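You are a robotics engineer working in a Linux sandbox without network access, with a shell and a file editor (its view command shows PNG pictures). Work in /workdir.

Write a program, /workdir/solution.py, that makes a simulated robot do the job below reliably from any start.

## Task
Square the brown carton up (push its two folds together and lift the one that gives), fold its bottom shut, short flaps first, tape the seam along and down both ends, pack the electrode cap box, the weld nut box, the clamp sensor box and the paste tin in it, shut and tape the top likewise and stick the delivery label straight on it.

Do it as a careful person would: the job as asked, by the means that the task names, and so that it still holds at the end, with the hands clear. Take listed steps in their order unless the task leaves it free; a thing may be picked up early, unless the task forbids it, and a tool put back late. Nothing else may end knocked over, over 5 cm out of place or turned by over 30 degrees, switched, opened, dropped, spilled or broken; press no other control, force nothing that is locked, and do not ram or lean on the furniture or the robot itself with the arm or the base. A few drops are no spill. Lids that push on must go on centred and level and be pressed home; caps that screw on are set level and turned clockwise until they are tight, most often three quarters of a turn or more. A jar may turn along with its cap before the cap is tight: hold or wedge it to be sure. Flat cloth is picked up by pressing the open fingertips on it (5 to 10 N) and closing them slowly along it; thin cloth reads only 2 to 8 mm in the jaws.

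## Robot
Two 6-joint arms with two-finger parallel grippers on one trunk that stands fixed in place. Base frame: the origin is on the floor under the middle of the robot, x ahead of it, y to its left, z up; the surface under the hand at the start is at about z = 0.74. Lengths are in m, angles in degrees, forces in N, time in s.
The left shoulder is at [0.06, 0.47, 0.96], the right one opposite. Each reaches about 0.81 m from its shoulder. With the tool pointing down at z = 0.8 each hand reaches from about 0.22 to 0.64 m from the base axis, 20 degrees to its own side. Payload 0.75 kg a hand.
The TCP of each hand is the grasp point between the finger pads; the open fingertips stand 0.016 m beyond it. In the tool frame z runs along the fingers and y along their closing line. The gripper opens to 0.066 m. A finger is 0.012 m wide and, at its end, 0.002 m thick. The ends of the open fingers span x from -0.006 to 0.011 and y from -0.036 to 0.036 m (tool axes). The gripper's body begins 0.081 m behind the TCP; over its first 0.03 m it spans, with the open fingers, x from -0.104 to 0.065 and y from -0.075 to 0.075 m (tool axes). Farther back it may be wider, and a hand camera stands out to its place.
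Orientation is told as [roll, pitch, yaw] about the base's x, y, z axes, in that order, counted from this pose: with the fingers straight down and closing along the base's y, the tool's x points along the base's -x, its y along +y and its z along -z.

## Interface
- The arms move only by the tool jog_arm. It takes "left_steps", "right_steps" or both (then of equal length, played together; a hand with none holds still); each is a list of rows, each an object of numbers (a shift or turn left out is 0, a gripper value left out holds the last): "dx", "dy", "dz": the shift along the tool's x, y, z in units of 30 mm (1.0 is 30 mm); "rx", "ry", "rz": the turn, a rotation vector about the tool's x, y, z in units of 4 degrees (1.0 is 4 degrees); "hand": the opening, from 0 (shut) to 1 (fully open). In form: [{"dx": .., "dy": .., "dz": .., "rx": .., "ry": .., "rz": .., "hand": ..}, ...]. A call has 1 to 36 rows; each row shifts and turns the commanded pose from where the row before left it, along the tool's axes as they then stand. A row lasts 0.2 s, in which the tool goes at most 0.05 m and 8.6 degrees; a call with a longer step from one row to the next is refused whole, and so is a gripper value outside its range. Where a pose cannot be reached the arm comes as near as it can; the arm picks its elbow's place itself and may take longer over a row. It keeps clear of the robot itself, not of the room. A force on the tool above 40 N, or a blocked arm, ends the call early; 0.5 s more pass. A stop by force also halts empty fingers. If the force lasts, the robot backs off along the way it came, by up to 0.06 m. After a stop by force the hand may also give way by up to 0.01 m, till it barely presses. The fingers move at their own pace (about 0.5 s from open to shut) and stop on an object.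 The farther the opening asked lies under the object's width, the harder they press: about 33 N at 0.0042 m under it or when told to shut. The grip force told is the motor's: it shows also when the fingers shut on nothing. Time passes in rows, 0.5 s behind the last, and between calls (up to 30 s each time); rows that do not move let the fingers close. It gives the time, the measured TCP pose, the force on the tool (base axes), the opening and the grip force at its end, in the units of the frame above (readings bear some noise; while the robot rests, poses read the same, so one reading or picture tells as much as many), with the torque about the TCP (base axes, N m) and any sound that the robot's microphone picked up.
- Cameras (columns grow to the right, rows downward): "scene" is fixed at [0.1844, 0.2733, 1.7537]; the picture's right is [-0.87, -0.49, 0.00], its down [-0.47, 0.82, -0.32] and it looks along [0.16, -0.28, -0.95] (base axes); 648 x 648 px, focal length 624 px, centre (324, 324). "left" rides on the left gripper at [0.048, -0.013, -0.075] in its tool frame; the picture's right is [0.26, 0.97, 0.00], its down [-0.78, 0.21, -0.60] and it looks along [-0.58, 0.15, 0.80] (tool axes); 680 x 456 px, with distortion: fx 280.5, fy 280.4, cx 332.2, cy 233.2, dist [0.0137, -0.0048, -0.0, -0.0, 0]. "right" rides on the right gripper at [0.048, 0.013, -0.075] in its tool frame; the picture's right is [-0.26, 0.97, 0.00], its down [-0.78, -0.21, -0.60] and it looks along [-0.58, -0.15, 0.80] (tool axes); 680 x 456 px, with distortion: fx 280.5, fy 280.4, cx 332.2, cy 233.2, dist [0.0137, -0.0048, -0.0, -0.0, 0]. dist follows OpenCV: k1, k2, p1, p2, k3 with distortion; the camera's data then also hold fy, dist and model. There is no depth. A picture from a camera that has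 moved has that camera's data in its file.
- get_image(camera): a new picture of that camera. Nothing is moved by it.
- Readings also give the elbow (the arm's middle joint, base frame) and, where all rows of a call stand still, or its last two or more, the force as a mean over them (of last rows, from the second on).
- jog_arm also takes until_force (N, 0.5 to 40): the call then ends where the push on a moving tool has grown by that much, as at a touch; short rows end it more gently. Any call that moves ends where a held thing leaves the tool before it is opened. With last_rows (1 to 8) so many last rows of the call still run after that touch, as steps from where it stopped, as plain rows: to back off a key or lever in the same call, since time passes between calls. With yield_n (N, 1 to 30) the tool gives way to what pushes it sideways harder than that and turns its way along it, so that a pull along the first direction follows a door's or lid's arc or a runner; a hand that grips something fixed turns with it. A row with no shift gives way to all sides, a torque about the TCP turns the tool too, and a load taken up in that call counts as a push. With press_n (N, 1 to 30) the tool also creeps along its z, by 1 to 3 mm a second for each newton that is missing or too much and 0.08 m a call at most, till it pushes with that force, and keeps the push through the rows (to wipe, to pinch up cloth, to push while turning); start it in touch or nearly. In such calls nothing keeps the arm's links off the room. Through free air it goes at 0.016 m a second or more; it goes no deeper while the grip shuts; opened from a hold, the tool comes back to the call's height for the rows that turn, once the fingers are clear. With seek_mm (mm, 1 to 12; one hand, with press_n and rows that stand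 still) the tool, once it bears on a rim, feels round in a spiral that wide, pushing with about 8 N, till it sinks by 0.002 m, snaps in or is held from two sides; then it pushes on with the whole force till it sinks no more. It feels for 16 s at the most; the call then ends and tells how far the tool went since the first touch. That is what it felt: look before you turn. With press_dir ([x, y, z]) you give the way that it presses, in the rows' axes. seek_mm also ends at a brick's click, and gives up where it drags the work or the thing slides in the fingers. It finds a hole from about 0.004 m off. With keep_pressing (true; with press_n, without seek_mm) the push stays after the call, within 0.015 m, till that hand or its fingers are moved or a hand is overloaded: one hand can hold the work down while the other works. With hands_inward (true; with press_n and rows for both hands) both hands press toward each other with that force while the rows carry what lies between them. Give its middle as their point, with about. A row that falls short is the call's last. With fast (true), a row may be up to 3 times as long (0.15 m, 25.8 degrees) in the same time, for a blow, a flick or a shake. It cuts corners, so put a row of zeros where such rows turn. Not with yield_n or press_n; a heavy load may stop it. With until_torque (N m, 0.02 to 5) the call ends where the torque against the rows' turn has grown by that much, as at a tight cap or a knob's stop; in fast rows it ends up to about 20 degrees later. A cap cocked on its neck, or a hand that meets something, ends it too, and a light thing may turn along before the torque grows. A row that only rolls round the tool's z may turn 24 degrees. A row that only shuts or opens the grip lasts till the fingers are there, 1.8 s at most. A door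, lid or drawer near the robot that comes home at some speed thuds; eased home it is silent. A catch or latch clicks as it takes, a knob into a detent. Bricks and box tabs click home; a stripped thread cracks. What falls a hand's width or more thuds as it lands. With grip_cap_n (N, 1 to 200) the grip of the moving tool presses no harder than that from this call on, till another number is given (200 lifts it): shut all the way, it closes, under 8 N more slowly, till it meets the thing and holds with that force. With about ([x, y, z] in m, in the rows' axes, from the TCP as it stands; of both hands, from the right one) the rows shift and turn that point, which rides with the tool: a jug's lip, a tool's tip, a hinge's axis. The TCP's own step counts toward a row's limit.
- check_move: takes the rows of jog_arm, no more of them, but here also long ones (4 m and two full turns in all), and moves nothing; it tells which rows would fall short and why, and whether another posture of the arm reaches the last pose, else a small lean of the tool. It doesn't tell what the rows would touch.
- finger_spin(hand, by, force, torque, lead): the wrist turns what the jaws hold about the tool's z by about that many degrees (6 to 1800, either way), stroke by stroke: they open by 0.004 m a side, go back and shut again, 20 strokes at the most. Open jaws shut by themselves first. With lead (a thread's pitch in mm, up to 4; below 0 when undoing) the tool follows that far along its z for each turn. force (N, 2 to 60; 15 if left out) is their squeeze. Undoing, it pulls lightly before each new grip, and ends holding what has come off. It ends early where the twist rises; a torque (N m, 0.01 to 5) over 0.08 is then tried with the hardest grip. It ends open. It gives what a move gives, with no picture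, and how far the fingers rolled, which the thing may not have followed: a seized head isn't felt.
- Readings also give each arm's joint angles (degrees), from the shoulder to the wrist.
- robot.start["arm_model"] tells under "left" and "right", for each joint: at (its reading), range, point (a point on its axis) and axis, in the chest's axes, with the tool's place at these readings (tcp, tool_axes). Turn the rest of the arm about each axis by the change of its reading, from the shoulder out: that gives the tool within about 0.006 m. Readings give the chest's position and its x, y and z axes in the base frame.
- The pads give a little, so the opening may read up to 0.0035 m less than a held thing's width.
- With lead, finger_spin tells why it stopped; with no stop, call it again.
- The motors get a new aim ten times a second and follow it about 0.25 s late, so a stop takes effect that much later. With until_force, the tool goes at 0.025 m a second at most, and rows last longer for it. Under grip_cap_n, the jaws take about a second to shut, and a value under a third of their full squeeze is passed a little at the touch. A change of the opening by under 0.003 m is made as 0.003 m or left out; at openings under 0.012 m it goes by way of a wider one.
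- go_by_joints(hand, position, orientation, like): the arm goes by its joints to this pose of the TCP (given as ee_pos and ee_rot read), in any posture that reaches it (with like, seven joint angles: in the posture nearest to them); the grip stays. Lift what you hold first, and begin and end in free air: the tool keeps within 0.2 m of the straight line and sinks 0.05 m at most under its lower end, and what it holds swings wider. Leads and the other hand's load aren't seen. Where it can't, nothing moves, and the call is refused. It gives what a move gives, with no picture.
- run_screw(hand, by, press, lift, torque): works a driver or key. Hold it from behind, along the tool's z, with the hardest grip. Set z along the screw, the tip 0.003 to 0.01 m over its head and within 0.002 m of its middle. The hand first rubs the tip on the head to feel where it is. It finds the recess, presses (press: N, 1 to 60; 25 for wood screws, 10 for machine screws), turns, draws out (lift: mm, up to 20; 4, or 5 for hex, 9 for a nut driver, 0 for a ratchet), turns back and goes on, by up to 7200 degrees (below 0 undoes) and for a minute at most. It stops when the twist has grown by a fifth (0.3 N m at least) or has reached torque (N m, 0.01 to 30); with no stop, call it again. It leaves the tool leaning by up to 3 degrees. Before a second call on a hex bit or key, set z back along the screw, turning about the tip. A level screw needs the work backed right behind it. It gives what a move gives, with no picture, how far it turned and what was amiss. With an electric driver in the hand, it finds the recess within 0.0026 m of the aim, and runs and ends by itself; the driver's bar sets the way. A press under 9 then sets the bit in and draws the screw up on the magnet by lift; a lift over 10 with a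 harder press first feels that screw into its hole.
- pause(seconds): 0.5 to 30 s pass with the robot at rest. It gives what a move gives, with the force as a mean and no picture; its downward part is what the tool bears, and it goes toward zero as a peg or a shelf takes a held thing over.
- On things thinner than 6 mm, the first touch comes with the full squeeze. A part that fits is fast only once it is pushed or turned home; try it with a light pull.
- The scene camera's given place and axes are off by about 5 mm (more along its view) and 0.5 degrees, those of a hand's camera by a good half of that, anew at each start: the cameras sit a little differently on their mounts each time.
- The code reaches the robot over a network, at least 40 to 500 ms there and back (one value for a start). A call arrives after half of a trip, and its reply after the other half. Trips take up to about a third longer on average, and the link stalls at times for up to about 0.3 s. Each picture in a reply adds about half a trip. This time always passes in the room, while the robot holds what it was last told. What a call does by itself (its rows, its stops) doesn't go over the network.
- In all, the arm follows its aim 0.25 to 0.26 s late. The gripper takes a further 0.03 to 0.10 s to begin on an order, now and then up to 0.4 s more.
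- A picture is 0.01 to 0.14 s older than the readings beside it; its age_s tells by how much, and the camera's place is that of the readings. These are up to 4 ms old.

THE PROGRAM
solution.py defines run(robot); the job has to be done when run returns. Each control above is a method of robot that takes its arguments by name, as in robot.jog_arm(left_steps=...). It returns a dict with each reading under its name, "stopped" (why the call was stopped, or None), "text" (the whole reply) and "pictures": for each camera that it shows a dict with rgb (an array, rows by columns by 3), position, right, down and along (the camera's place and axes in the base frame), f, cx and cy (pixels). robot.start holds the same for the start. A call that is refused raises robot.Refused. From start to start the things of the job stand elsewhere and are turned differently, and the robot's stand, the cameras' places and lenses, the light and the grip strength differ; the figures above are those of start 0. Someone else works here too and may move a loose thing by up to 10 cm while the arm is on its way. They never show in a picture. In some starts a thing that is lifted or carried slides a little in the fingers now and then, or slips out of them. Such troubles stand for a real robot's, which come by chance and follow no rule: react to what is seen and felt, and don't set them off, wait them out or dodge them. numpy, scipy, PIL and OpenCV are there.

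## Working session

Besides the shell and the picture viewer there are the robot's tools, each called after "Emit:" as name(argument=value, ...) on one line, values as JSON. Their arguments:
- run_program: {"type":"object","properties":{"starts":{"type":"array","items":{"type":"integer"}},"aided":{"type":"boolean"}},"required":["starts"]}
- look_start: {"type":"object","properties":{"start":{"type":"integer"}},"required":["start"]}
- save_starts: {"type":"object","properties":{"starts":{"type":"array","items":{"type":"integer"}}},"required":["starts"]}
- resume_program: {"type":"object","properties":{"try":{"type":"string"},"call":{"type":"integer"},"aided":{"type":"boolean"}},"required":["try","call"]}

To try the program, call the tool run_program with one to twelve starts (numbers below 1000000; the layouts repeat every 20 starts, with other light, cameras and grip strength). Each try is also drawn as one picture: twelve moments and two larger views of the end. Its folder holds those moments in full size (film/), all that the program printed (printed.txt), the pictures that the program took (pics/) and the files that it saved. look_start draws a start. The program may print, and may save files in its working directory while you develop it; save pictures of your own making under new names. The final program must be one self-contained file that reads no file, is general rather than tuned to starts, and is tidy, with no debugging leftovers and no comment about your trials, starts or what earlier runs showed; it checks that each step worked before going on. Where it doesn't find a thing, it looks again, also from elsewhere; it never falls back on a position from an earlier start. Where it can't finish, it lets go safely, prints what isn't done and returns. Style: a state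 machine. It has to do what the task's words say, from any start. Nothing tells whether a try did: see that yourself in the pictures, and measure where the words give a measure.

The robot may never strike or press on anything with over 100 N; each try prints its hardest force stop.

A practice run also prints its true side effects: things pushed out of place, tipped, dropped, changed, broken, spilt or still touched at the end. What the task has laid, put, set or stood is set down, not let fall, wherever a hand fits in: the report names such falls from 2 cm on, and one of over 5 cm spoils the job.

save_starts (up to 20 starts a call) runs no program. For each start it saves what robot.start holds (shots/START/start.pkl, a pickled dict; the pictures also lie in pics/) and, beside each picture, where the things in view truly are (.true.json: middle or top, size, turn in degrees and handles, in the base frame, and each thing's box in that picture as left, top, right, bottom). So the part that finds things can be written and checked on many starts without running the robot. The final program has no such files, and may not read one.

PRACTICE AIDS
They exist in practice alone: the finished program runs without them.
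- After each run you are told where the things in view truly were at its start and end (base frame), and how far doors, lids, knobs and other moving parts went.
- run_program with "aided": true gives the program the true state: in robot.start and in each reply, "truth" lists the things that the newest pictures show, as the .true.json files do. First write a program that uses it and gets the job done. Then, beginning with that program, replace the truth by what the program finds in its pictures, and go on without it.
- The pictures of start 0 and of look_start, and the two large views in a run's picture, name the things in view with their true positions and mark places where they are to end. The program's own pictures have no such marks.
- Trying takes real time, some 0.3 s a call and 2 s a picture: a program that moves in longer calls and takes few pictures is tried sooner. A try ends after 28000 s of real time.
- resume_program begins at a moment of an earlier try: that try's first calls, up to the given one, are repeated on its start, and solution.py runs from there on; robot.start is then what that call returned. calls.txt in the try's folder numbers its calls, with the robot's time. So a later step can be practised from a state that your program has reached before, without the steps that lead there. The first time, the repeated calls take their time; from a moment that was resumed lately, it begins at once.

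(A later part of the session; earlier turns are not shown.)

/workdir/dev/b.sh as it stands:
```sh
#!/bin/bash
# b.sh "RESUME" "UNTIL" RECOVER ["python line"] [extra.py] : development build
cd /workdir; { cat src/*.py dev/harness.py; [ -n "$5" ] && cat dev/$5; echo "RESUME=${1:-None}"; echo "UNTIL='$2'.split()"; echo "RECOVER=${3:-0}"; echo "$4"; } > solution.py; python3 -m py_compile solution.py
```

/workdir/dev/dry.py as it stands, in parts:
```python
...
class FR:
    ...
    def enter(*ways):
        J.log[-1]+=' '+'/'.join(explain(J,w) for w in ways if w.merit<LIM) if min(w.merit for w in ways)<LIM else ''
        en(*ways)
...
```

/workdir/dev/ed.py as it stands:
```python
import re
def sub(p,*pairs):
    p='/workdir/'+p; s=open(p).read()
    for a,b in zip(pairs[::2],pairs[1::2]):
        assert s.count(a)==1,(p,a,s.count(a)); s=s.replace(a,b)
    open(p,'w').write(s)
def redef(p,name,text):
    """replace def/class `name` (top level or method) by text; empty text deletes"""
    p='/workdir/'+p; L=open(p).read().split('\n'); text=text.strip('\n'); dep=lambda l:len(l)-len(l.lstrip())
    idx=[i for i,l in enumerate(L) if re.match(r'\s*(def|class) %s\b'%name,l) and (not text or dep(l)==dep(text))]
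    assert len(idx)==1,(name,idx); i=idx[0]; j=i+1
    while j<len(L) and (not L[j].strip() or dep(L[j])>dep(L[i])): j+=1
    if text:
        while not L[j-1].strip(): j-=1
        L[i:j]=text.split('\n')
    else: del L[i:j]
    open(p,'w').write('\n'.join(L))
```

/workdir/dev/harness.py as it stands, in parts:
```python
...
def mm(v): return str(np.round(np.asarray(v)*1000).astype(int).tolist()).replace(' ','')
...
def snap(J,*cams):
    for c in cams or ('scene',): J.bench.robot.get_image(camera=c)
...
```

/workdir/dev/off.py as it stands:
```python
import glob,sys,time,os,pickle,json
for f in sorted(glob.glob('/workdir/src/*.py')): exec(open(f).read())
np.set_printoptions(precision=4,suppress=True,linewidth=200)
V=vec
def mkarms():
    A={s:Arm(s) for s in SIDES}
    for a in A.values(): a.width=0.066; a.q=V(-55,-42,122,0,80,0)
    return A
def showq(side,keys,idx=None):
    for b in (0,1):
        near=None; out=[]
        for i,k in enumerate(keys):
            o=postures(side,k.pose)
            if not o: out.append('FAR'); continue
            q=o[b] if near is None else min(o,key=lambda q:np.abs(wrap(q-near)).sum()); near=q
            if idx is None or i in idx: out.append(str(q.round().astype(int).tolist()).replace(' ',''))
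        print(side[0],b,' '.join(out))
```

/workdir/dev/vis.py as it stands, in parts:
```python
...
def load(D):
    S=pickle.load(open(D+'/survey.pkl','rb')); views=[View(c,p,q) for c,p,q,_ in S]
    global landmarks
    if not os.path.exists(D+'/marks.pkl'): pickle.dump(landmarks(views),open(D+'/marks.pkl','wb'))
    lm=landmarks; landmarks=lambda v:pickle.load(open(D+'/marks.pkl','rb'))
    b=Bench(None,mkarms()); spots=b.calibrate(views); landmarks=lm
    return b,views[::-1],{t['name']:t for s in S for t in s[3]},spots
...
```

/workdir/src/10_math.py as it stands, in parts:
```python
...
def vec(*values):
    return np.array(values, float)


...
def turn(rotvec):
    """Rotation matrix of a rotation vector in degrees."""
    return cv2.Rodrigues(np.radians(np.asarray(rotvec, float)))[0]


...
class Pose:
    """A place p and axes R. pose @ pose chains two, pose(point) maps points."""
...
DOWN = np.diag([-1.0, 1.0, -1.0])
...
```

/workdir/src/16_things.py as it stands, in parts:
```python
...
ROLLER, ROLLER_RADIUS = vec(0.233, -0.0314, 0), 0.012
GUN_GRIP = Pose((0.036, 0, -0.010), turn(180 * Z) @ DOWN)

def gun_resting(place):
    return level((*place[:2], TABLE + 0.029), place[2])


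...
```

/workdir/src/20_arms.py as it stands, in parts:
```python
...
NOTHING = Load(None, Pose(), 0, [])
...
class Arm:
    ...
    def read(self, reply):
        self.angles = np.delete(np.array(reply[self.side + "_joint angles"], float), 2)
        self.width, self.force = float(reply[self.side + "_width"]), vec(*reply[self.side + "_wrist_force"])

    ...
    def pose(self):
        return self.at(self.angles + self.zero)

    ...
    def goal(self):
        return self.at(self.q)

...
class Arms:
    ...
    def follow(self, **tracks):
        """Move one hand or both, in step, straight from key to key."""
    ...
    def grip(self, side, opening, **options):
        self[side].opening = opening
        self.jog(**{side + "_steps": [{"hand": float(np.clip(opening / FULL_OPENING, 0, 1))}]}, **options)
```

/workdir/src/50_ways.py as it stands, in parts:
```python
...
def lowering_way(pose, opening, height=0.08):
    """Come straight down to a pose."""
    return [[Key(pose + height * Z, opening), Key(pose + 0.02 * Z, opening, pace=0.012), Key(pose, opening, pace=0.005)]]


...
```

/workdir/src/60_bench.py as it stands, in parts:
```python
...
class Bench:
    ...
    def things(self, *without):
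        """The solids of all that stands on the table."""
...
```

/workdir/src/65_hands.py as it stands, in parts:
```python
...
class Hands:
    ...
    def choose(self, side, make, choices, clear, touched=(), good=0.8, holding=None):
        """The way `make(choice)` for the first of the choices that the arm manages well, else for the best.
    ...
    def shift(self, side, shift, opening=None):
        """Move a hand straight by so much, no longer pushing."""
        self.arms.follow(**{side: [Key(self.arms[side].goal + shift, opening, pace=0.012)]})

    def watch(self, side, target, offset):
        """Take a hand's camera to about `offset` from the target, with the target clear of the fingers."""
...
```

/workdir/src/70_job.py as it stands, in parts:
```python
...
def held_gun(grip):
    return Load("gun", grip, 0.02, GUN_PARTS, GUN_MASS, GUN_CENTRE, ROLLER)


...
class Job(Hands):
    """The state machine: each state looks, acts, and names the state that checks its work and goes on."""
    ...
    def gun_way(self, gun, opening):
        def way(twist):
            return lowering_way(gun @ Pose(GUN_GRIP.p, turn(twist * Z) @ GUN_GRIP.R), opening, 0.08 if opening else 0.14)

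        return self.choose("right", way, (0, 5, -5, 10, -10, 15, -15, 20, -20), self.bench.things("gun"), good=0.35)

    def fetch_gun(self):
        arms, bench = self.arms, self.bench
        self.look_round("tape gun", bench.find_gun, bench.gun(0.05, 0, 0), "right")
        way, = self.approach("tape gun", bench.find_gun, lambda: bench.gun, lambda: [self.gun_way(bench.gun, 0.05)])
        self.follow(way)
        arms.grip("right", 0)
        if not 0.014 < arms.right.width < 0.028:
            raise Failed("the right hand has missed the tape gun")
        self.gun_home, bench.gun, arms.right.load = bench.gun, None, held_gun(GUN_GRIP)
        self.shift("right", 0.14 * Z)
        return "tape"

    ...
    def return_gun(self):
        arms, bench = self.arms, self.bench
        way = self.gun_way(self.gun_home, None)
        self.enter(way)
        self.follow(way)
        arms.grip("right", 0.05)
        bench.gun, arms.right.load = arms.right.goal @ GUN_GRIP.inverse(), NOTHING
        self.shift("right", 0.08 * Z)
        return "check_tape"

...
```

View /workdir/v/a.png

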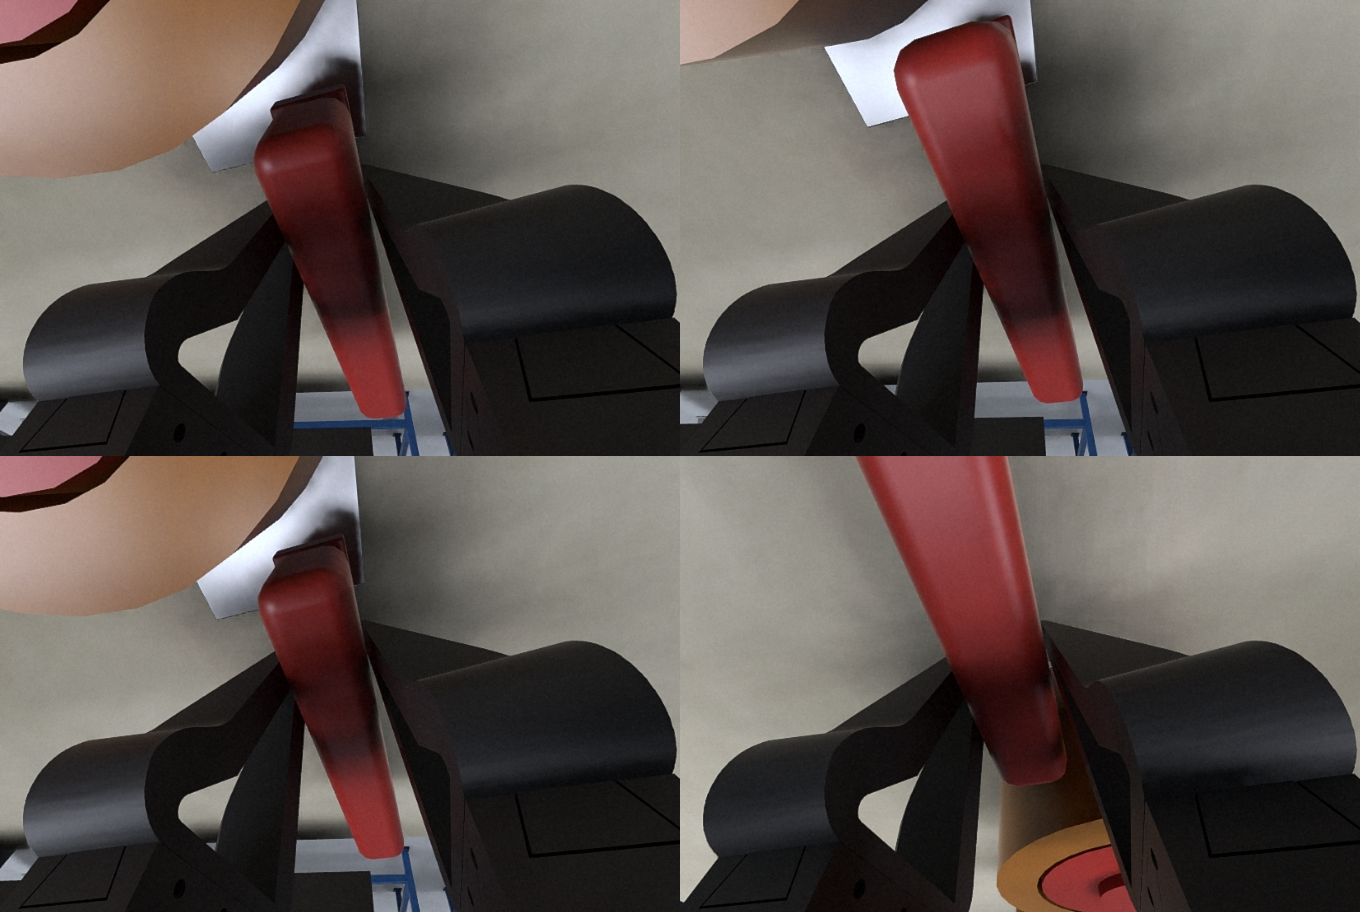

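```bash
cd /workdir && cat > dev/x6.py <<'EOF'
def exp(self):
    arms,bench,P=self.arms,self.bench,self.robot
    def gt():
        snap(self); g=P.truth['red tape gun']; return np.array(g['handles'][0]),g['yaw'],g.get('tilt',0)
    self.watch('right',bench.gun(0.05,0,0),vec(0,0,0.3))
    for flip,x,z,pitch in TRIALS:
        h,yaw,_=gt(); bench.gun=gun_resting((*h[:2],yaw))
        g=Pose((x,0,z),turn(pitch*Y)@turn(flip*Z)@DOWN)
        w=self.choose('right',lambda _:lowering_way(bench.gun@g,0.046),[0],bench.things('gun'))
        if w.merit<0: print(flip,x,z,pitch,'no',w.merit); continue
        self.enter(w); self.follow(w)
        arms.grip('right',0); w0=arms.right.width; e=arms.right.pose.p-arms.right.goal.p
        arms.right.load=held_gun(g); self.shift('right',0.15*Z); h,_,t=gt(); w1=arms.right.width; P.pause(seconds=5); h,_,t2=gt()
        print(flip,x,z,pitch,'w %.1f %.1f'%(w0*1000,w1*1000),mm(e),'tilt',t,t2,'handle',mm(h-arms.right.pose.p))
        self.shift('right',-0.145*Z); arms.right.load=NOTHING; arms.grip('right',0.046); self.shift('right',0.08*Z)
Job.exp=exp
EOF
dev/b.sh "('079_start7',133,'exp')" "" 0 "TRIALS=[(180,0.046,-0.010,0),(180,0.046,0.0,0),(180,0.046,0.006,0),(0,0.05,-0.011,0),(0,0.05,0.0,0),(0,0.05,-0.008,-25),(180,0.05,-0.008,-25),(180,0.04,-0.008,15),(0,0.055,-0.008,-40)]" x6.py
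python3 - <<'EOF'
import json,glob
for s in range(20):
    for f in glob.glob('/workdir/shots/%d/**/*scene*.true.json'%s,recursive=True)[:1]:
        T=json.load(open(f)); T=T if isinstance(T,list) else T.get('things',T)
        g=[t for t in T if 'gun' in t['name']]
        print(s,[(t['handles'][0][:2],t['yaw']) for t in g])
EOF
```

```text
0 []
1 []
2 []
3 []
4 []
5 []
6 []
7 [([0.285, -0.599], 10.0)]
8 []
9 []
10 []
11 []
12 []
13 []
14 []
15 []
16 []
17 [([0.288, -0.485], 20.0)]
18 []
19 []
```

Emit:
resume_program(try="079_start7", call=133, aided=true)

```text
start 7: the program ran to its end; ended at 569 s after 100 calls; force stops 0; side effects: spares back bottom is still touched; spares front bottom is still touched; picture: runs/084_start7/film.png
truly, at the start (base frame, m): brown carton middle [0.335, -0.165, 0.742], turned -90.0 degrees; electrode cap box middle [0.25, 0.025, 0.754], turned -2.0 degrees; brown carton inside top [0.29, -0.165, 0.828], turned -90.0 degrees; weld nut box middle [0.396, 0.162, 0.759], turned -178.0 degrees; clamp sensor box middle [0.402, 0.024, 0.757], turned 55.0 degrees; paste tin middle [0.276, 0.214, 0.758], turned 58.0 degrees; delivery label middle [0.5, 0.075, 0.815], turned -90.0 degrees; brown carton back top flap middle [0.429, -0.335, 0.752], turned to 0.0 degrees (shut 90.0, open 0.0); brown carton back wall middle [0.335, -0.335, 0.752], turned to 178.0 degrees (shut 90.0, open 0.0); leaflet middle [0.669, -0.27, 0.873], turned -90.0 degrees; brown carton front top flap middle [0.429, -0.165, 0.742], turned to 0.0 degrees (shut 90.0, open 0.0); brown carton left top flap middle [0.425, -0.13, 0.749], turned to 0.0 degrees (shut 90.0, open 0.0); brown carton left wall middle [0.335, -0.13, 0.749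], turned to 2.0 degrees (shut 90.0, open 0.0); brown carton back bottom flap middle [0.241, -0.335, 0.752], turned to 0.0 degrees (shut 90.0, open 0.0); red tape gun middle [0.374, -0.566, 0.769], turned 10.0 degrees; brown carton front bottom flap middle [0.241, -0.165, 0.742], turned to 0.0 degrees (shut 90.0, open 0.0)
truly, at the end (base frame, m): brown carton middle [0.285, -0.194, 0.876], turned -76.0 degrees; electrode cap box middle [0.407, 0.243, 0.754], turned 0.0 degrees; brown carton inside top [0.369, -0.172, 0.921], turned -76.0 degrees; clamp sensor box middle [0.285, 0.321, 0.757], turned 0.0 degrees; paste tin middle [0.276, 0.214, 0.758], turned 58.0 degrees; delivery label middle [0.5, 0.075, 0.815], turned -90.0 degrees; brown carton left bottom flap middle [0.349, -0.099, 0.923], turned to 90.0 degrees (shut 90.0, open 0.0); brown carton left wall middle [0.34, -0.057, 0.876], turned to 88.0 degrees (shut 90.0, open 0.0); red tape gun middle [0.373, -0.599, 0.769], turned 16.0 degrees; brown carton front bottom flap middle [0.327, -0.183, 0.927], turned to 90.3 degrees (shut 90.0, open 0.0); brown carton back bottom flap middle [0.413, -0.167, 0.927], turned to 90.3 degrees (shut 90.0, open 0.0); brown carton back wall middle [0.454, -0.157, 0.876], turned to 92.0 degrees (shut 90.0, open 0.0); brown carton right bottom flap middle [0.39, -0.251, 0.923], turned to 90.0 degrees (shut 90.0, open 0.0); brown carton front top flap middle [0.284, -0.194, 0.783], turned to -1.5 degrees (shut 90.0, open 0.0); brown carton right wall middle [0.4, -0.293, 0.876], turned to 88.0 degrees (shut 90.0, open 0.0); brown carton right top flap middle [0.4, -0.293, 0.787], turned to 0.1 degrees (shut 90.0, open 0.0)
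truly, parts that move: brown carton back top flap turns from 90 (shut) to 0 (open) degrees: 0 at the start, 0 to 0 on the way, 0 at the end; brown carton back wall turns from 90 (shut) to 0 (open) degrees: 178 at the start, 92 to 178 on the way, 92 at the end; brown carton front top flap turns from 90 (shut) to 0 (open) degrees: 0 at the start, -1.5 to 0 on the way, -1.5 at the end; brown carton left top flap turns from 90 (shut) to 0 (open) degrees: 0 at the start, 0 to 0 on the way, 0 at the end; brown carton left wall turns from 90 (shut) to 0 (open) degrees: 2 at the start, 2 to 88 on the way, 88 at the end; brown carton back bottom flap turns from 90 (shut) to 0 (open) degrees: 0 at the start, 0 to 90.3 on the way, 90.3 at the end; brown carton front bottom flap turns from 90 (shut) to 0 (open) degrees: 0 at the start, 0 to 90.3 on the way, 90.3 at the end; brown carton left bottom flap turns from 90 (shut) to 0 (open) degrees: 90 at the start, 90 to 90 on the way, 90 at the end
```

```bash
cd /workdir && grep -v enter runs/084_start7/log.txt
```

```text
#133 t0 cpu0 pic0 == exp
180 0.046 -0.01 0 w 21.8 21.9 [1,0,0] tilt 17 35 handle [-25,-6,39]
180 0.046 0.0 0 w 21.7 21.7 [0,-1,-1] tilt 1 1 handle [-44,-10,4]
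180 0.046 0.006 0 w 21.7 21.7 [0,-2,0] tilt 2 1 handle [-44,-9,-3]
0 0.05 -0.011 0 w 21.8 21.8 [0,-2,0] tilt 34 34 handle [-29,-5,39]
0 0.05 0.0 0 w 21.7 21.7 [1,-3,0] tilt 1 1 handle [-48,-10,2]
0 0.05 -0.008 -25 w 21.8 21.8 [1,-1,-1] tilt 0 0 handle [-49,-12,11]
180 0.05 -0.008 -25 w 21.8 21.8 [2,-2,0] tilt 1 1 handle [-48,-12,11]
180 0.04 -0.008 15 w 21.7 21.7 [1,-2,-1] tilt 43 43 handle [-18,-6,37]
0 0.055 -0.008 -40 w 21.8 21.8 [2,-4,0] tilt 3 3 handle [-53,-15,6]
end #233 t568 cpu1
```

```bash
cd /workdir && dev/b.sh "('079_start7',133,'exp')" "" 0 "TRIALS=[(180,0.025,0.003,0),(180,0.025,0.008,0),(180,0.043,-0.005,0),(180,0.043,0.012,0),(180,0.025,-0.002,0),(180,0.005,0.003,0),(180,0.005,0.008,0)]" x6.py
```

```text
(no output)
```

Emit:
resume_program(try="079_start7", call=133, aided=true)

```text
start 7: the program ran to its end; ended at 504 s after 78 calls; force stops 0; side effects: spares back bottom is still touched; spares front bottom is still touched; picture: runs/085_start7/film.png
truly, at the start (base frame, m): brown carton middle [0.335, -0.165, 0.742], turned -90.0 degrees; electrode cap box middle [0.25, 0.025, 0.754], turned -2.0 degrees; brown carton inside top [0.29, -0.165, 0.828], turned -90.0 degrees; weld nut box middle [0.396, 0.162, 0.759], turned -178.0 degrees; clamp sensor box middle [0.402, 0.024, 0.757], turned 55.0 degrees; paste tin middle [0.276, 0.214, 0.758], turned 58.0 degrees; delivery label middle [0.5, 0.075, 0.815], turned -90.0 degrees; brown carton back top flap middle [0.429, -0.335, 0.752], turned to 0.0 degrees (shut 90.0, open 0.0); brown carton back wall middle [0.335, -0.335, 0.752], turned to 178.0 degrees (shut 90.0, open 0.0); leaflet middle [0.669, -0.27, 0.873], turned -90.0 degrees; brown carton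 front top flap middle [0.429, -0.165, 0.742], turned to 0.0 degrees (shut 90.0, open 0.0); brown carton left top flap middle [0.425, -0.13, 0.749], turned to 0.0 degrees (shut 90.0, open 0.0); brown carton left wall middle [0.335, -0.13, 0.749], turned to 2.0 degrees (shut 90.0, open 0.0); brown carton back bottom flap middle [0.241, -0.335, 0.752], turned to 0.0 degrees (shut 90.0, open 0.0); red tape gun middle [0.374, -0.566, 0.769], turned 10.0 degrees; brown carton front bottom flap middle [0.241, -0.165, 0.742], turned to 0.0 degrees (shut 90.0, open 0.0)
truly, at the end (base frame, m): brown carton middle [0.284, -0.194, 0.876], turned -76.0 degrees; electrode cap box middle [0.407, 0.243, 0.754], turned 0.0 degrees; brown carton inside top [0.368, -0.172, 0.921], turned -76.0 degrees; clamp sensor box middle [0.285, 0.321, 0.757], turned 0.0 degrees; paste tin middle [0.276, 0.214, 0.758], turned 58.0 degrees; delivery label middle [0.5, 0.075, 0.815], turned -90.0 degrees; brown carton left bottom flap middle [0.348, -0.099, 0.923], turned to 90.0 degrees (shut 90.0, open 0.0); brown carton left wall middle [0.339, -0.057, 0.876], turned to 87.9 degrees (shut 90.0, open 0.0); brown carton front bottom flap middle [0.326, -0.183, 0.927], turned to 90.3 degrees (shut 90.0, open 0.0); brown carton back bottom flap middle [0.412, -0.167, 0.927], turned to 90.3 degrees (shut 90.0, open 0.0); red tape gun middle [0.376, -0.597, 0.769], turned 10.0 degrees; brown carton back wall middle [0.454, -0.157, 0.876], turned to 92.1 degrees (shut 90.0, open 0.0); brown carton right bottom flap middle [0.39, -0.251, 0.923], turned to 90.0 degrees (shut 90.0, open 0.0); brown carton front top flap middle [0.283, -0.194, 0.783], turned to -1.3 degrees (shut 90.0, open 0.0); brown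 carton right wall middle [0.4, -0.293, 0.876], turned to 87.9 degrees (shut 90.0, open 0.0); brown carton right top flap middle [0.399, -0.293, 0.787], turned to 0.1 degrees (shut 90.0, open 0.0)
truly, parts that move: brown carton back top flap turns from 90 (shut) to 0 (open) degrees: 0 at the start, 0 to 0 on the way, 0 at the end; brown carton back wall turns from 90 (shut) to 0 (open) degrees: 178 at the start, 92.1 to 178 on the way, 92.1 at the end; brown carton front top flap turns from 90 (shut) to 0 (open) degrees: 0 at the start, -1.3 to 0 on the way, -1.3 at the end; brown carton left top flap turns from 90 (shut) to 0 (open) degrees: 0 at the start, 0 to 0 on the way, 0 at the end; brown carton left wall turns from 90 (shut) to 0 (open) degrees: 2 at the start, 2 to 87.9 on the way, 87.9 at the end; brown carton back bottom flap turns from 90 (shut) to 0 (open) degrees: 0 at the start, 0 to 90.3 on the way, 90.3 at the end; brown carton front bottom flap turns from 90 (shut) to 0 (open) degrees: 0 at the start, 0 to 90.3 on the way, 90.3 at the end; brown carton left bottom flap turns from 90 (shut) to 0 (open) degrees: 90 at the start, 90 to 90 on the way, 90 at the end
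```

```bash
cd /workdir && grep -v enter runs/085_start7/log.txt; cat dev/dry.py | head -70; cat dev/two.sh
```

```text
#133 t0 cpu0 pic0 == exp
180 0.025 0.003 0 w 21.7 21.7 [1,0,1] tilt 29 29 handle [-18,-4,13]
180 0.025 0.008 0 w 21.7 21.7 [0,-2,-1] tilt 29 29 handle [-20,-5,9]
180 0.043 -0.005 0 w 21.8 21.9 [1,-1,0] tilt 19 31 handle [-27,-6,31]
180 0.043 0.012 0 w 21.7 21.7 [0,-2,-1] tilt 1 0 handle [-41,-9,-9]
180 0.025 -0.002 0 w 21.7 21.7 [2,-3,-1] tilt 38 39 handle [-12,-3,22]
180 0.005 0.003 0 w 21.7 21.7 [1,-2,-1] tilt 42 42 handle [2,-1,5]
180 0.005 0.008 0 w 21.7 21.8 [-1,-2,-2] tilt 42 43 handle [1,-1,2]
end #211 t503 cpu0
exec(open('/workdir/dev/off.py').read())
import traceback
class FR:
    class Refused(Exception): pass
    start={}
def fake(s):
    def note(self,r):
        for n in SIDES:
            a=self[n]
            if not hasattr(a,'q'): a.q=PARK.copy(); a.width=0.066; a.force=0*Z; a.angles=a.q; a.reading=forward(n,a.q); continue
            a.angles=a.q; a.reading=forward(n,a.q)
            if a.opening is not None:
                a.width=a.opening
                if a.opening==0:
                    p=a.goal.p; b=J.bench
                    for it in b.items:
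                        if it.pose and norm(it.pose.p-p)<0.03: a.width=it.size[1]
                    if b.gun and norm(b.gun(GUN_GRIP.p)-p)<0.02 : a.width=0.02
                    elif J.state=='fold_long': a.width=0.004
                    elif J.state.startswith('label'): a.width=0.0005
                    if a.load.thing: a.width=a.load.width
    Arms.note=note
    def jog(self,**k): J.rows+=max(len(v) for v in k.values() if isinstance(v,list)); self.note(None)
    Arms.jog=jog; Arms.anchor=lambda *a:0
    global J
    J=Job(FR()); J.rows=0; b=J.bench; J.log=[]
    place,gun,label,items,fx=pickle.load(open('/workdir/dev/lay%d.pkl'%s,'rb'))
    b.carton=Carton(place,lying=True,spread=FLAT); b.gun=Pose(*gun); b.label=Pose(*label); b.feeder=[FEEDER.moved(b.label)]
    for it,p in zip(b.items,items): it.pose=Pose(*p)
    b.fixtures=[Solid(Pose(p,R),z) for p,R,z in fx]
    b.pictures=lambda *a:[]
    for n in dir(b):
        if n.startswith('find_'): setattr(b,n,lambda *a:True)
    def fc(v): b.expect(b.carton); return True
    b.find_carton=fc; b.find_grip=lambda v,g:g
    en=J.enter
    def enter(*ways):
        J.log[-1]+=' '+'/'.join(explain(J,w) for w in ways if w.merit<LIM) if min(w.merit for w in ways)<LIM else ''
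        en(*ways)
    J.enter=enter
    pk=J.park
    def park(side):
        if sys._getframe(1).f_code.co_name=='watch': J.log[-1]+=' PARK'+side[0]
        pk(side)
    J.park=park
    mi=J.move_item
    def move_item(it,*a): J.log[-1]+=' >'+it.name[:2]; mi(it,*a)
    J.move_item=move_item
    return J
def explain(J,w):
    if w.path is None: return w.side[0]+'X'
    a=J.arms[w.side]; P=np.array(w.path); cf=[comfort(q) for q in P]; i=int(np.argmin(cf)); o='%s%.1f'%(w.side[0],w.merit)
    if cf[i]<w.merit+0.11: return o+'q%s@%d/%d'%(str(P[i].round().astype(int).tolist()).replace(' ',''),i,len(P))
    b=J.bench; wd=a.width; ws=[]
    for k in filled_in(sum(w.stages,[])): wd=wd if k.opening is None else k.opening; ws.append(wd)
    G={'table':FURNITURE[:1],'plat':FURNITURE[1:],'leaf':b.fixtures,'feed':b.feeder,'gun':[p.moved(b.gun) for p in GUN_PARTS] if b.gun else [],'carton':b.carton.solids(),**{it.name[:2]:[it.solid()] for it in b.items if it.pose}}
    r=[]
    for n,g in G.items():
        for soft in (0,1):
            d=[a.clearance(q,Crowd(g),None if soft else x)/(0.015 if soft else 0.02) for q,x in zip(P,ws)] if g else [9]
            r.append((abs(min(d)-w.merit),n,int(np.argmin(d))))
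    return o+'%s@%d/%d'%(*min(r)[1:],len(P))
LIM=float(os.environ.get('LIM',0.5))
def dry(s,until=None):
    J=fake(s); J.state='clear'; t0=time.time()
    try:
        while J.state and J.state!=until and len(J.log)<60:
            J.log.append(J.state+':'); t=time.time(); J.state=getattr(J,J.state)()
            if time.time()-t>8: J.log[-1]+=' [%.0fs]'%(time.time()-t)
    except Failed as e: J.log[-1]+=' FAILED %s @%s'%(e,[f.lineno and f.name for f in traceback.extract_tb(e.__traceback__)][1:])
#!/bin/bash
# two.sh script starts... : split over two cores
export OMP_NUM_THREADS=1 OPENBLAS_NUM_THREADS=1
s=$1; shift; a=(); b=(); i=0; for x in "$@"; do if ((i++%2)); then b+=($x); else a+=($x); fi; done
python3 /workdir/dev/$s ${a[@]} > /tmp/a.txt 2>&1 & python3 /workdir/dev/$s ${b[@]} > /tmp/b.txt 2>&1; wait; cat /tmp/a.txt /tmp/b.txt
```

```bash
cd /workdir && python3 - <<'EOF'
exec(open('/workdir/dev/ed.py').read())
sub('src/16_things.py','Pose((0.036, 0, -0.010), turn(180 * Z) @ DOWN)','Pose((0.05, 0, 0.005), turn(180 * Z) @ DOWN)')
sub('src/70_job.py','self.gun_way(bench.gun, 0.05)','self.gun_way(bench.gun, 0.046)','arms.grip("right", 0.05)','arms.grip("right", 0.046)')
EOF
dev/b.sh "('079_start7',133)" "turn_over" 0 "CHUNK=8" x5.py
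```

```text
(no output)
```

Emit:
resume_program(try="079_start7", call=133, aided=true)

```text
start 7: the program ran to its end; ended at 466 s after 110 calls; force stops 0; side effects: none; picture: runs/086_start7/film.png
truly, at the start (base frame, m): brown carton middle [0.335, -0.165, 0.742], turned -90.0 degrees; electrode cap box middle [0.25, 0.025, 0.754], turned -2.0 degrees; brown carton inside top [0.29, -0.165, 0.828], turned -90.0 degrees; weld nut box middle [0.396, 0.162, 0.759], turned -178.0 degrees; clamp sensor box middle [0.402, 0.024, 0.757], turned 55.0 degrees; paste tin middle [0.276, 0.214, 0.758], turned 58.0 degrees; delivery label middle [0.5, 0.075, 0.815], turned -90.0 degrees; brown carton back top flap middle [0.429, -0.335, 0.752], turned to 0.0 degrees (shut 90.0, open 0.0); brown carton back wall middle [0.335, -0.335, 0.752], turned to 178.0 degrees (shut 90.0, open 0.0); leaflet middle [0.669, -0.27, 0.873], turned -90.0 degrees; brown carton front top flap middle [0.429, -0.165, 0.742], turned to 0.0 degrees (shut 90.0, open 0.0); brown carton left top flap middle [0.425, -0.13, 0.749], turned to 0.0 degrees (shut 90.0, open 0.0); brown carton left wall middle [0.335, -0.13, 0.749], turned to 2.0 degrees (shut 90.0, open 0.0); brown carton back bottom flap middle [0.241, -0.335, 0.752], turned to 0.0 degrees (shut 90.0, open 0.0); red tape gun middle [0.374, -0.566, 0.769], turned 10.0 degrees; brown carton front bottom flap middle [0.241, -0.165, 0.742], turned to 0.0 degrees (shut 90.0, open 0.0)
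truly, at the end (base frame, m): brown carton middle [0.283, -0.195, 0.876], turned -73.0 degrees; electrode cap box middle [0.407, 0.243, 0.754], turned 0.0 degrees; brown carton inside top [0.367, -0.171, 0.921], turned -73.0 degrees; weld nut box middle [0.396, 0.162, 0.759], turned -178.0 degrees; clamp sensor box middle [0.285, 0.321, 0.757], turned 0.0 degrees; paste tin middle [0.276, 0.214, 0.758], turned 58.0 degrees; delivery label middle [0.5, 0.075, 0.815], turned -90.0 degrees; brown carton left bottom flap middle [0.344, -0.099, 0.923], turned to 90.0 degrees (shut 90.0, open 0.0); brown carton left wall middle [0.333, -0.057, 0.876], turned to 87.9 degrees (shut 90.0, open 0.0); brown carton right bottom flap middle [0.391, -0.248, 0.923], turned to 90.0 degrees (shut 90.0, open 0.0); brown carton right wall middle [0.403, -0.29, 0.876], turned to 87.9 degrees (shut 90.0, open 0.0); brown carton front bottom flap middle [0.325, -0.183, 0.927], turned to 90.0 degrees (shut 90.0, open 0.0); brown carton back bottom flap middle [0.41, -0.164, 0.927], turned to 90.2 degrees (shut 90.0, open 0.0); brown carton back wall middle [0.452, -0.151, 0.876], turned to 92.1 degrees (shut 90.0, open 0.0); brown carton left top flap middle [0.333, -0.057, 0.787], turned to -0.1 degrees (shut 90.0, open 0.0); brown carton right top flap middle [0.402, -0.29, 0.787], turned to 0.1 degrees (shut 90.0, open 0.0)
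truly, parts that move: brown carton back top flap turns from 90 (shut) to 0 (open) degrees: 0 at the start, 0 to 1.8 on the way, 1.8 at the end; brown carton back wall turns from 90 (shut) to 0 (open) degrees: 178 at the start, 92.1 to 178 on the way, 92.1 at the end; brown carton front top flap turns from 90 (shut) to 0 (open) degrees: 0 at the start, -1.2 to 2.1 on the way, 0.7 at the end; brown carton left top flap turns from 90 (shut) to 0 (open) degrees: 0 at the start, -0.1 to 0 on the way, -0.1 at the end; brown carton left wall turns from 90 (shut) to 0 (open) degrees: 2 at the start, 2 to 87.9 on the way, 87.9 at the end; brown carton back bottom flap turns from 90 (shut) to 0 (open) degrees: 0 at the start, 0 to 90.3 on the way, 90.2 at the end; brown carton front bottom flap turns from 90 (shut) to 0 (open) degrees: 0 at the start, 0 to 90.3 on the way, 90 at the end; brown carton left bottom flap turns from 90 (shut) to 0 (open) degrees: 90 at the start, 90 to 90 on the way, 90 at the end
```

```bash
cd /workdir && tail -n +12 runs/086_start7/log.txt | cut -c1-170
```

```text
   #153 grip[-1,-1,-1][0,0,-1] w45.8 roller[43,-440,-107] est[-130,-393,-119] goal[-131,-392,-119] F [3,-1,5] (368,-175,14.5) z876 sp87.8 b[90,90,90,90]
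   #155 grip[-2,1,0][0,0,-1] w21.7 roller[43,-439,-107] est[-130,-393,-120] goal[-131,-392,-119] F [5,-3,7] (368,-175,14.5) z876 sp87.8 b[90,90,90,90]
   #157 grip[-1,0,0][0,2,0] w21.7 roller[40,-437,-23] est[48,-434,-19] goal[49,-436,-15] F [0,0,-12] (368,-175,14.5) z876 sp87.8 b[90,90,90,90]
   #159 grip[-2,0,0][0,1,0] w21.7 roller[41,-436,24] est[49,-434,26] goal[49,-436,32] F [1,0,-13] (368,-175,14.5) z876 sp87.8 b[90,90,90,90]
#159 t357 cpu0 pic15 == tape
   #159 enter r 0.9 (-25,58)
   #161 grip[-2,-3,-2][0,1,0] w21.7 roller[80,-309,57] est[83,-305,60] goal[84,-305,64] F [12,-3,-5] (368,-175,14.5) z876 sp87.8 b[90,90,90,90]
   #163 grip[3,-3,-3][0,2,0] w21.7 roller[35,-204,31] est[32,-198,30] goal[34,-198,36] F [12,-3,-7] (368,-175,14.5) z876 sp87.8 b[90,90,90,90]
   #165 grip[-4,0,-3][0,3,0] w21.9 roller[3,-166,3] est[-1,-166,4] goal[0,-166,8] F [11,-1,-9] (368,-175,14.5) z876 sp87.8 b[90,90,90,90]
   #168 t366 grip ok [-10,-1,1] [0.5 1.9 0.6]
   #170 grip[-4,0,-3][0,2,0] w21.7 roller[-2,-139,4] est[-1,-137,-5] goal[0,-136,-2] F [3,-1,-1] (368,-175,14.5) z876 sp87.8 b[90,90,90,90]
   #172 grip[-3,0,-4][0,2,1] w21.7 roller[-5,-139,26] est[-5,-134,18] goal[0,-136,26] F [2,-2,-9] (368,-175,14.5) z876 sp87.8 b[90,90,90,90]
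   #174 grip[-3,0,-3][0,2,0] w21.7 roller[-3,-124,76] est[-2,-120,68] goal[0,-136,65] F [3,-2,-10] (368,-175,14.5) z876 sp87.8 b[90,90,90,90]
   #176 grip[-3,0,-3][0,2,1] w21.7 roller[-7,-108,76] est[-6,-104,68] goal[0,-112,75] F [-1,-1,-9] (368,-175,14.5) z876 sp87.9 b[90,90,90,90]
   NOTE #177 t383 heard: rip
   #178 grip[-2,0,-3][0,3,0] w21.7 roller[-6,-62,67] est[-6,-61,57] goal[0,-68,65] F [-2,-3,3] (368,-175,14.5) z876 sp87.9 b[90,90,90,90]
   NOTE #179 t386 heard: rip, rip
   #180 grip[-2,0,-3][0,2,0] w21.7 roller[-6,-6,66] est[-5,-5,56] goal[0,-8,65] F [-2,-7,0] (369,-175,14.7) z876 sp87.9 b[90,90,90,90]
   #182 grip[-3,0,-3][0,2,0] w21.7 roller[-6,1,66] est[-5,2,57] goal[0,0,65] F [-2,-7,1] (369,-175,14.7) z876 sp87.9 b[90,90,90,90]
   NOTE #183 t389 heard: rip
   #184 grip[-3,0,-3][0,3,0] w21.7 roller[-4,-2,67] est[-6,6,57] goal[0,0,65] F [-2,-4,1] (365,-168,13.3) z876 sp87.9 b[90,90,90,90]
   #184 enter l 1.0 (0.068,0.1,65,-30,-90)
   #186 grip[-2,0,-3][0,3,0] w21.7 roller[-4,-2,67] est[-6,6,56] goal[0,0,65] F [-2,-5,1] (365,-168,13.3) z876 sp87.9 b[90,90,90,90]
   #188 grip[-2,0,-3][0,3,0] w21.7 roller[-4,-2,67] est[-6,6,56] goal[0,0,65] F [-1,-3,0] (365,-168,13.3) z876 sp87.9 b[90,90,90,90]
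   #190 grip[-3,0,-3][0,3,0] w21.7 roller[-4,-2,67] est[-6,6,57] goal[0,0,65] F [-1,-2,0] (365,-168,13.3) z876 sp87.9 b[90,90,90,90]
   #192 grip[-3,0,-3][0,2,0] w21.7 roller[-4,-4,66] est[-6,6,57] goal[0,0,65] F [-2,-3,1] (365,-168,13.3) z876 sp87.9 b[90,90,90,90]
   NOTE #193 t403 heard: rip, rip
   #194 grip[-2,0,-3][0,2,0] w21.7 roller[-4,55,66] est[-5,63,56] goal[0,62,65] F [-1,-10,1] (365,-168,13.3) z876 sp87.9 b[90,90,90,90]
   NOTE #195 t406 heard: rip
   #196 grip[-2,0,-3][0,2,0] w21.7 roller[-4,113,67] est[-4,119,56] goal[0,119,66] F [-1,-9,-2] (365,-168,13.3) z876 sp87.9 b[90,90,90,90]
   #198 grip[-3,2,-3][0,2,0] w21.7 roller[-3,134,67] est[0,139,59] goal[0,138,63] F [-1,-14,-6] (365,-168,13.3) z876 sp87.9 b[90,90,90,90]
   NOTE #199 t412 heard: rip
   #200 grip[-4,3,-4][0,1,-1] w21.7 roller[1,136,48] est[4,138,43] goal[0,136,40] F [-2,7,6] (364,-169,13.2) z876 sp87.9 b[90,90,90,90]
   #202 grip[-3,3,-4][0,0,1] w21.8 roller[2,136,47] est[3,139,37] goal[0,136,2] F [-1,21,15] (362,-172,14.3) z876 sp87.9 b[90,90,90,90]
   #204 grip[-4,3,-5][0,-1,2] w22.0 roller[2,137,45] est[2,138,33] goal[0,136,-2] F [-2,19,14] (366,-176,16.7) z876 sp87.9 b[90,90,90,90] t[2,0,2,0]
   #206 grip[-3,4,-4][0,1,0] w21.7 roller[4,179,20] est[-1,178,11] goal[0,175,14] F [1,22,-8] (367,-175,16.7) z876 sp87.9 b[90,90,90,90]
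   #208 grip[-3,1,-3][0,0,0] w21.7 roller[5,195,89] est[2,196,80] goal[0,196,82] F [2,18,-4] (367,-175,16.7) z876 sp87.9 b[90,90,90,90]
   #210 grip[-1,1,-3][0,1,0] w21.7 roller[7,193,113] est[2,195,103] goal[0,196,105] F [1,16,-3] (367,-175,16.7) z876 sp87.9 b[90,90,90,90]
   #212 grip[-2,0,-3][0,0,0] w21.7 roller[5,192,113] est[2,195,103] goal[0,196,105] F [2,15,-3] (368,-173,16.6) z876 sp87.9 b[90,90,90,90]
#212 t426 cpu1 pic43 == return_gun
   #212 enter r 1.0 0
   NOTE #213 t429 heard: snap
   #214 grip[-1,0,-3][0,1,0] w21.7 roller[41,221,255] est[37,227,244] goal[37,229,248] F [3,17,2] (368,-173,16.6) z876 sp87.9 b[90,90,90,90]
   #216 grip[-1,-1,-3][0,0,0] w21.7 roller[113,217,295] est[111,230,287] goal[108,234,296] F [8,14,1] (368,-173,16.6) z876 sp87.9 b[90,90,90,90]
   #218 grip[-2,-3,-3][0,0,0] w21.7 roller[112,157,292] est[110,171,283] goal[107,172,294] F [11,9,-2] (368,-173,16.6) z876 sp87.9 b[90,90,90,90]
   #220 grip[-3,-3,-2][0,0,0] w21.7 roller[120,34,275] est[122,49,269] goal[123,50,278] F [15,4,-4] (368,-173,16.6) z876 sp87.9 b[90,90,90,90]
   #222 grip[-6,-3,-1][0,5,0] w21.7 roller[155,-163,191] est[161,-147,200] goal[161,-149,206] F [13,0,-5] (368,-173,16.6) z876 sp87.9 b[90,90,90,90]
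   #224 grip[-8,-1,0][0,5,1] w21.7 roller[58,-413,37] est[83,-406,45] goal[84,-407,47] F [1,0,-1] (368,-173,16.6) z876 sp87.9 b[90,90,90,90]
   #226 grip[-8,0,-1][0,5,1] w21.7 roller[32,-440,15] est[59,-436,26] goal[60,-435,26] F [1,0,-1] (368,-173,16.6) z876 sp87.9 b[90,90,90,90]
   #228 grip[-10,-1,0][0,5,0] w21.7 roller[32,-443,-69] est[59,-437,-58] goal[60,-435,-58] F [2,-2,2] (368,-173,16.6) z876 sp87.9 b[90,90,90,90]
   #230 grip[-9,-1,0][0,1,0] w21.7 roller[35,-444,-109] est[61,-438,-111] goal[60,-435,-114] F [2,-1,5] (368,-173,16.6) z876 sp87.9 b[90,90,90,90]
   #232 grip[-8,0,-3][0,0,0] w45.6 roller[34,-446,-106] est[61,-439,-111] goal[60,-435,-114] F [2,-1,2] (368,-173,16.6) z876 sp87.9 b[90,90,90,90]
   #234 grip[-10,-3,-79][0,0,-1] w45.6 roller[34,-446,-107] est[-132,-392,-41] goal[-131,-392,-40] F [-1,0,-8] (368,-173,16.6) z876 sp87.9 b[90,90,90,90]
#234 t456 cpu2 pic54 == check_tape
   #236 grip[-9,-2,-80][0,0,-1] w45.6 roller[34,-446,-107] est[-132,-394,-39] goal[-131,-392,-40] F [0,1,-8] (368,-173,16.6) z876 sp87.9 b[90,90,90,90]
   #238 grip[-19,-307,-71][1,36,-2] w45.6 roller[32,-429,-154] est[-97,-199,130] goal[-98,-198,130] F [6,-2,3] (368,-173,16.6) z876 sp87.9 b[90,90,90,90]
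   #240 grip[-27,-346,-47][2,39,-6] w65.7 roller[32,-425,-159] est[-99,-175,158] goal[-101,-174,157] F [6,-2,3] (368,-173,16.6) z876 sp87.9 b[90,90,90,90]
   #243 t464 carton ok (363,-174,15.7) sp89 [95,88,95,90] | (368,-173,16.6) z876 sp87.9 b[90,90,90,90]
#243 t464 cpu2 pic60 == turn_over
end #243 t464 cpu2
```

```bash
cd /workdir && for r in 044 048 049; do echo == $r; sed -n '/^def run/,$p' runs/${r}_start7/solution.py | cut -c1-240; cut -c1-200 runs/${r}_start7/printed.txt; done; ls runs/086_start7/pics | grep png | tail -8
```

```text
== 044
def run(robot):
    d=DA(robot,7,43)
    d.pics(); B=frame(d); g=TG(d,B); g.cal()
    W=tcarton(d).solids()+tthings()[:5]
    H=lambda z: tool_at(B(0.066,0.095,0.053+z),B.R@turn(-32*Z)@lean('left',66))
    d.travel('left',H(0.025),W,0,0.015); d.move(left=H(0.003),step=0.006,pushes={'left':-12*Z}); d.st('hold','l')
    g.go([(0.124,0.065,0)],(1,-7),step=0.01); d.st('edge','r')
    for A in ((20,40),(60,90)):
        g.go([(0.124+0.012*sind(a),0.053+0.012*cosd(a),a*2/3) for a in A],(-4*sind(A[1]),-5*cosd(A[1])-1.5)); d.st('corner','r')
    g.go([(0.136,-0.015,60)],(-4,-2),step=0.008); d.st('down'); g.cal(0); d.pics('a','sr')
    for psi in (50,44,38,32):
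        n=max(0,-(0.012+0.012*cosd(psi-90)+0.026*sind(psi-90)))
        g.go([(0.136+n,-0.015,psi)],(-2,-2),swing=3); d.st(psi,'r')
    g.cal(0); d.pics('b','sr')
   grip [ 0.0432 -0.0035 -0.0117] [ 0.  -2.2  0.1] roller [0.0008 0.0308 0.0658] w 0.0194
hold t200 L e[1,0,3] r[0,0,0] F[1,-1,18] box[318,-197,876] -88.0 90 Kb:90 Fb:90 Ft:2 Lb:90 Lw:89 Rb:90
  NOTE heard: rip, rip
edge t203 R e[-1,0,-2] r[0,0,0] F[-1,-10,4] box[320,-196,876] -88.0 90 Kb:90 Fb:90 Ft:2 Lb:90 Lw:89 Rb:90
  NOTE heard: rip
corner t205 R e[0,-2,-5] r[1,0,0] F[0,-11,-1] box[320,-196,876] -88.0 90 Kb:90 Fb:90 Lb:90 Lw:89 Rb:90
corner t207 R e[-1,-3,2] r[2,0,0] F[-1,-15,0] box[321,-196,876] -88.0 90 Kb:90 Fb:90 Lb:90 Lw:89 Rb:90
down t209 L e[1,0,3] r[0,0,0] F[3,-2,17] R e[10,-8,-4] r[1,0,-2] F[0,2,-1] box[328,-216,876] -84.0 90 Kb:90 Fb:90 Lb:90 Lw:89 Rb:90
   grip [ 0.0404 -0.0026 -0.0126] [ 0.  -0.   0.4] roller [-0.0023  0.1283 -0.0234] w 0.0192
50 t212 R e[5,-5,-7] r[1,0,-1] F[2,22,-9] box[328,-216,876] -84.0 90 Kb:90 Fb:90 Lb:90 Lw:89 Rb:90
44 t214 R e[3,-3,-5] r[0,0,-1] F[1,21,-9] box[328,-216,876] -84.0 90 Kb:90 Fb:90 Lb:90 Lw:89 Rb:90
38 t215 R e[4,-4,-7] r[0,0,-1] F[2,20,-8] box[328,-216,876] -84.0 90 Kb:90 Fb:90 Lb:90 Lw:89 Rb:90
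32 t216 R e[4,-4,-6] r[0,0,-1] F[1,19,-9] box[328,-216,876] -84.0 90 Kb:90 Fb:90 Lb:90 Lw:89 Rb:90
   grip [ 0.0414 -0.003  -0.0125] [ 0.  -0.3  0.9] roller [-0.005   0.1389 -0.0237] w 0.0192
== 048
def run(robot):
    d=DA(robot,7,43)
    d.pics(); B=frame(d); g=TG(d,B); g.cal()
    W=tcarton(d).solids()+tthings()[:5]
    H=lambda z: tool_at(B(0.066,0.09,0.053+z),B.R@turn(-33*Z)@lean('left',66,-85))
    d.travel('left',H(0.025),W,0,0.015); d.move(left=H(0.003),step=0.006,pushes={'left':-15*Z}); d.st('hold','l')
    def rl(): return '%s c%.3f'%((B.inverse()(d.right.pose(d.right.point))*1000).round(),d.right.clearance(d.right.q,Crowd(d.left.solids()),0.02))
    g.go([(0.124,0.065,0)],(1,-7),step=0.01); d.st('edge','r')
    g.go([(0.135,0.06,30),(0.143,0.052,60)],(0,-2)); d.st('corner %s'%rl(),'r')
    g.go([(0.143,0.036,60)],(0,-2),step=0.005); d.st('gap %s'%rl(),'r')
    g.go([(0.136,0.036,60)],(-3,-2),step=0.003); d.st('in %s'%rl(),'r')
    for z in (0.025,0.01,-0.005):
        g.go([(0.136,z,60)],(-3,-2),step=0.005); d.st('down %s'%rl(),'r')
    g.cal(0)
    for psi in (50,44,38,32,26):
        n=max(0,-(0.012+0.012*cosd(psi-90)+0.026*sind(psi-90)))
        g.go([(0.136+n,-0.005,psi)],(-3,-2),swing=3); d.st('%d %s'%(psi,rl()),'r')
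    g.cal(0); d.pics('b','s')
   grip [ 0.0432 -0.0035 -0.0117] [ 0.  -2.2  0.1] roller [0.0008 0.0308 0.0658] w 0.0194
hold t201 L e[2,3,-4] r[1,1,0] F[10,-8,20] box[318,-197,876] -88.0 90 Kb:90 Fb:90 Ft:2 Lb:90 Lw:89 Rb:90
  NOTE heard: rip, rip
edge t204 R e[-2,0,-2] r[0,0,0] F[-1,-10,4] box[320,-196,876] -88.0 90 Kb:90 Fb:90 Ft:2 Lb:90 Lw:89 Rb:90
  NOTE heard: rip
corner [ -2. 145.  42.] c0.003 t207 R e[-1,-2,-6] r[2,1,0] F[-1,-24,-4] box[320,-197,876] -88.0 90 Kb:90 Fb:90 Ft:2 Lb:90 Lw:89 Rb:90
gap [ -2. 146.  28.] c-0.006 t208 R e[-1,0,-4] r[1,1,0] F[0,1,1] box[320,-197,876] -88.0 90 Kb:90 Fb:90 Ft:2 Lb:90 Lw:89 Rb:90
in [ -2. 139.  27.] c-0.003 t210 R e[-1,-2,-3] r[2,0,0] F[2,30,-7] box[320,-197,876] -88.0 90 Kb:90 Fb:90 Ft:2 Lb:90 Lw:89 Rb:90
down [ -2. 139.  16.] c-0.005 t211 R e[-1,-2,-2] r[3,0,0] F[1,5,1] box[320,-197,876] -88.0 90 Kb:90 Fb:90 Ft:2 Lb:90 Lw:89 Rb:90
down [ -2. 139.   1.] c-0.000 t213 R e[-1,-2,-2] r[2,0,0] F[-1,5,1] box[320,-197,876] -88.0 90 Kb:90 Fb:90 Ft:2 Lb:90 Lw:89 Rb:90
down [ -2. 139. -13.] c0.005 t214 R e[-1,-2,-3] r[2,0,0] F[0,5,1] box[320,-197,876] -88.0 90 Kb:90 Fb:90 Ft:2 Lb:90 Lw:89 Rb:90
   grip [ 0.0397 -0.0034 -0.0114] [ 0.  -1.4  0.6] roller [-0.0044  0.1372 -0.0164] w 0.0194
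50 [ -1. 138. -14.] c0.007 t216 R e[1,-2,-5] r[2,0,0] F[2,22,-9] box[320,-197,876] -88.0 90 Kb:90 Fb:90 Lb:90 Lw:89 Rb:90
44 [ -1. 137. -14.] c0.010 t218 R e[1,-3,-6] r[2,0,0] F[1,23,-9] box[320,-197,876] -88.0 90 Kb:90 Fb:90 Lb:90 Lw:89 Rb:90
38 [ -1. 141.  -9.] c0.007 t219 R e[0,-1,-1] r[2,0,0] F[3,23,-6] box[320,-197,876] -88.0 90 Kb:90 Fb:90 Lb:90 Lw:89 Rb:90
32 [ -1. 148.  -7.] c0.010 t220 R e[-2,1,1] r[2,0,0] F[2,21,-4] box[320,-197,876] -88.0 90 Kb:90 Fb:90 Lb:90 Lw:89 Rb:90
26 [ -3. 152.  -4.] c0.008 t221 R e[-4,1,4] r[3,0,1] F[1,20,-3] box[320,-197,876] -88.0 90 Kb:90 Fb:90 Lb:90 Lw:89 Rb:90
   grip [ 0.042  -0.0041 -0.0116] [ 0.  -0.6  0.7] roller [-0.0078  0.1527 -0.0049] w 0.0195
== 049
def run(robot):
    d=DA(robot,7,48)
    d.pics(); B=frame(d); g=TG(d,B); g.cal()
    W=tcarton(d).solids()+tthings()[:5]
    d.move(left=d.left.goal+V(0.01,0.02,0.03),step=0.01,pushes={'left':0*Z})
    d.travel('left',lookq(d,'left',V(0.47,0.11,0.93),B(0,0.13,0.02),W),W,0.066,0.015); d.pics('a','l')
    g.go([(0.19,0.0,30)],(0,0),step=0.008); d.st('out'); d.pics('b','sl')
    g.go([(0.19,0.1,10)],(0,0),step=0.012); d.st('up'); d.pics('c','sl')
   grip [ 0.042  -0.0041 -0.0116] [ 0.  -0.6  0.7] roller [-0.0098  0.1528 -0.0049] w 0.0195
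  NOTE stopped in row 1 (left hand): the force on the tool passed its limit at 40 N (the readings are from after the stop); the commanded pose is now the measured one
Traceback (most recent call last):
  File "solution.py", line 624, in run
    d.travel('left',lookq(d,'left',V(0.47,0.11,0.93),B(0,0.13,0.02),W),W,0.066,0.015); d.pics('a','l')
    ~~~~~~~~^^^^^^^^^^^^^^^^^^^^^^^^^^^^^^^^^^^^^^^^^^^^^^^^^^^^^^^^^^^^^^^^^^^^^^^^^
  File "solution.py", line 519, in travel
    raise Failed(f"the {side} arm met something on its way")
<run_path>.Failed: the left arm met something on its way
267_scene.png
269_scene.png
271_scene.png
273_scene.png
275_scene.png
276_scene.png
277_left.png
278_right.png
```

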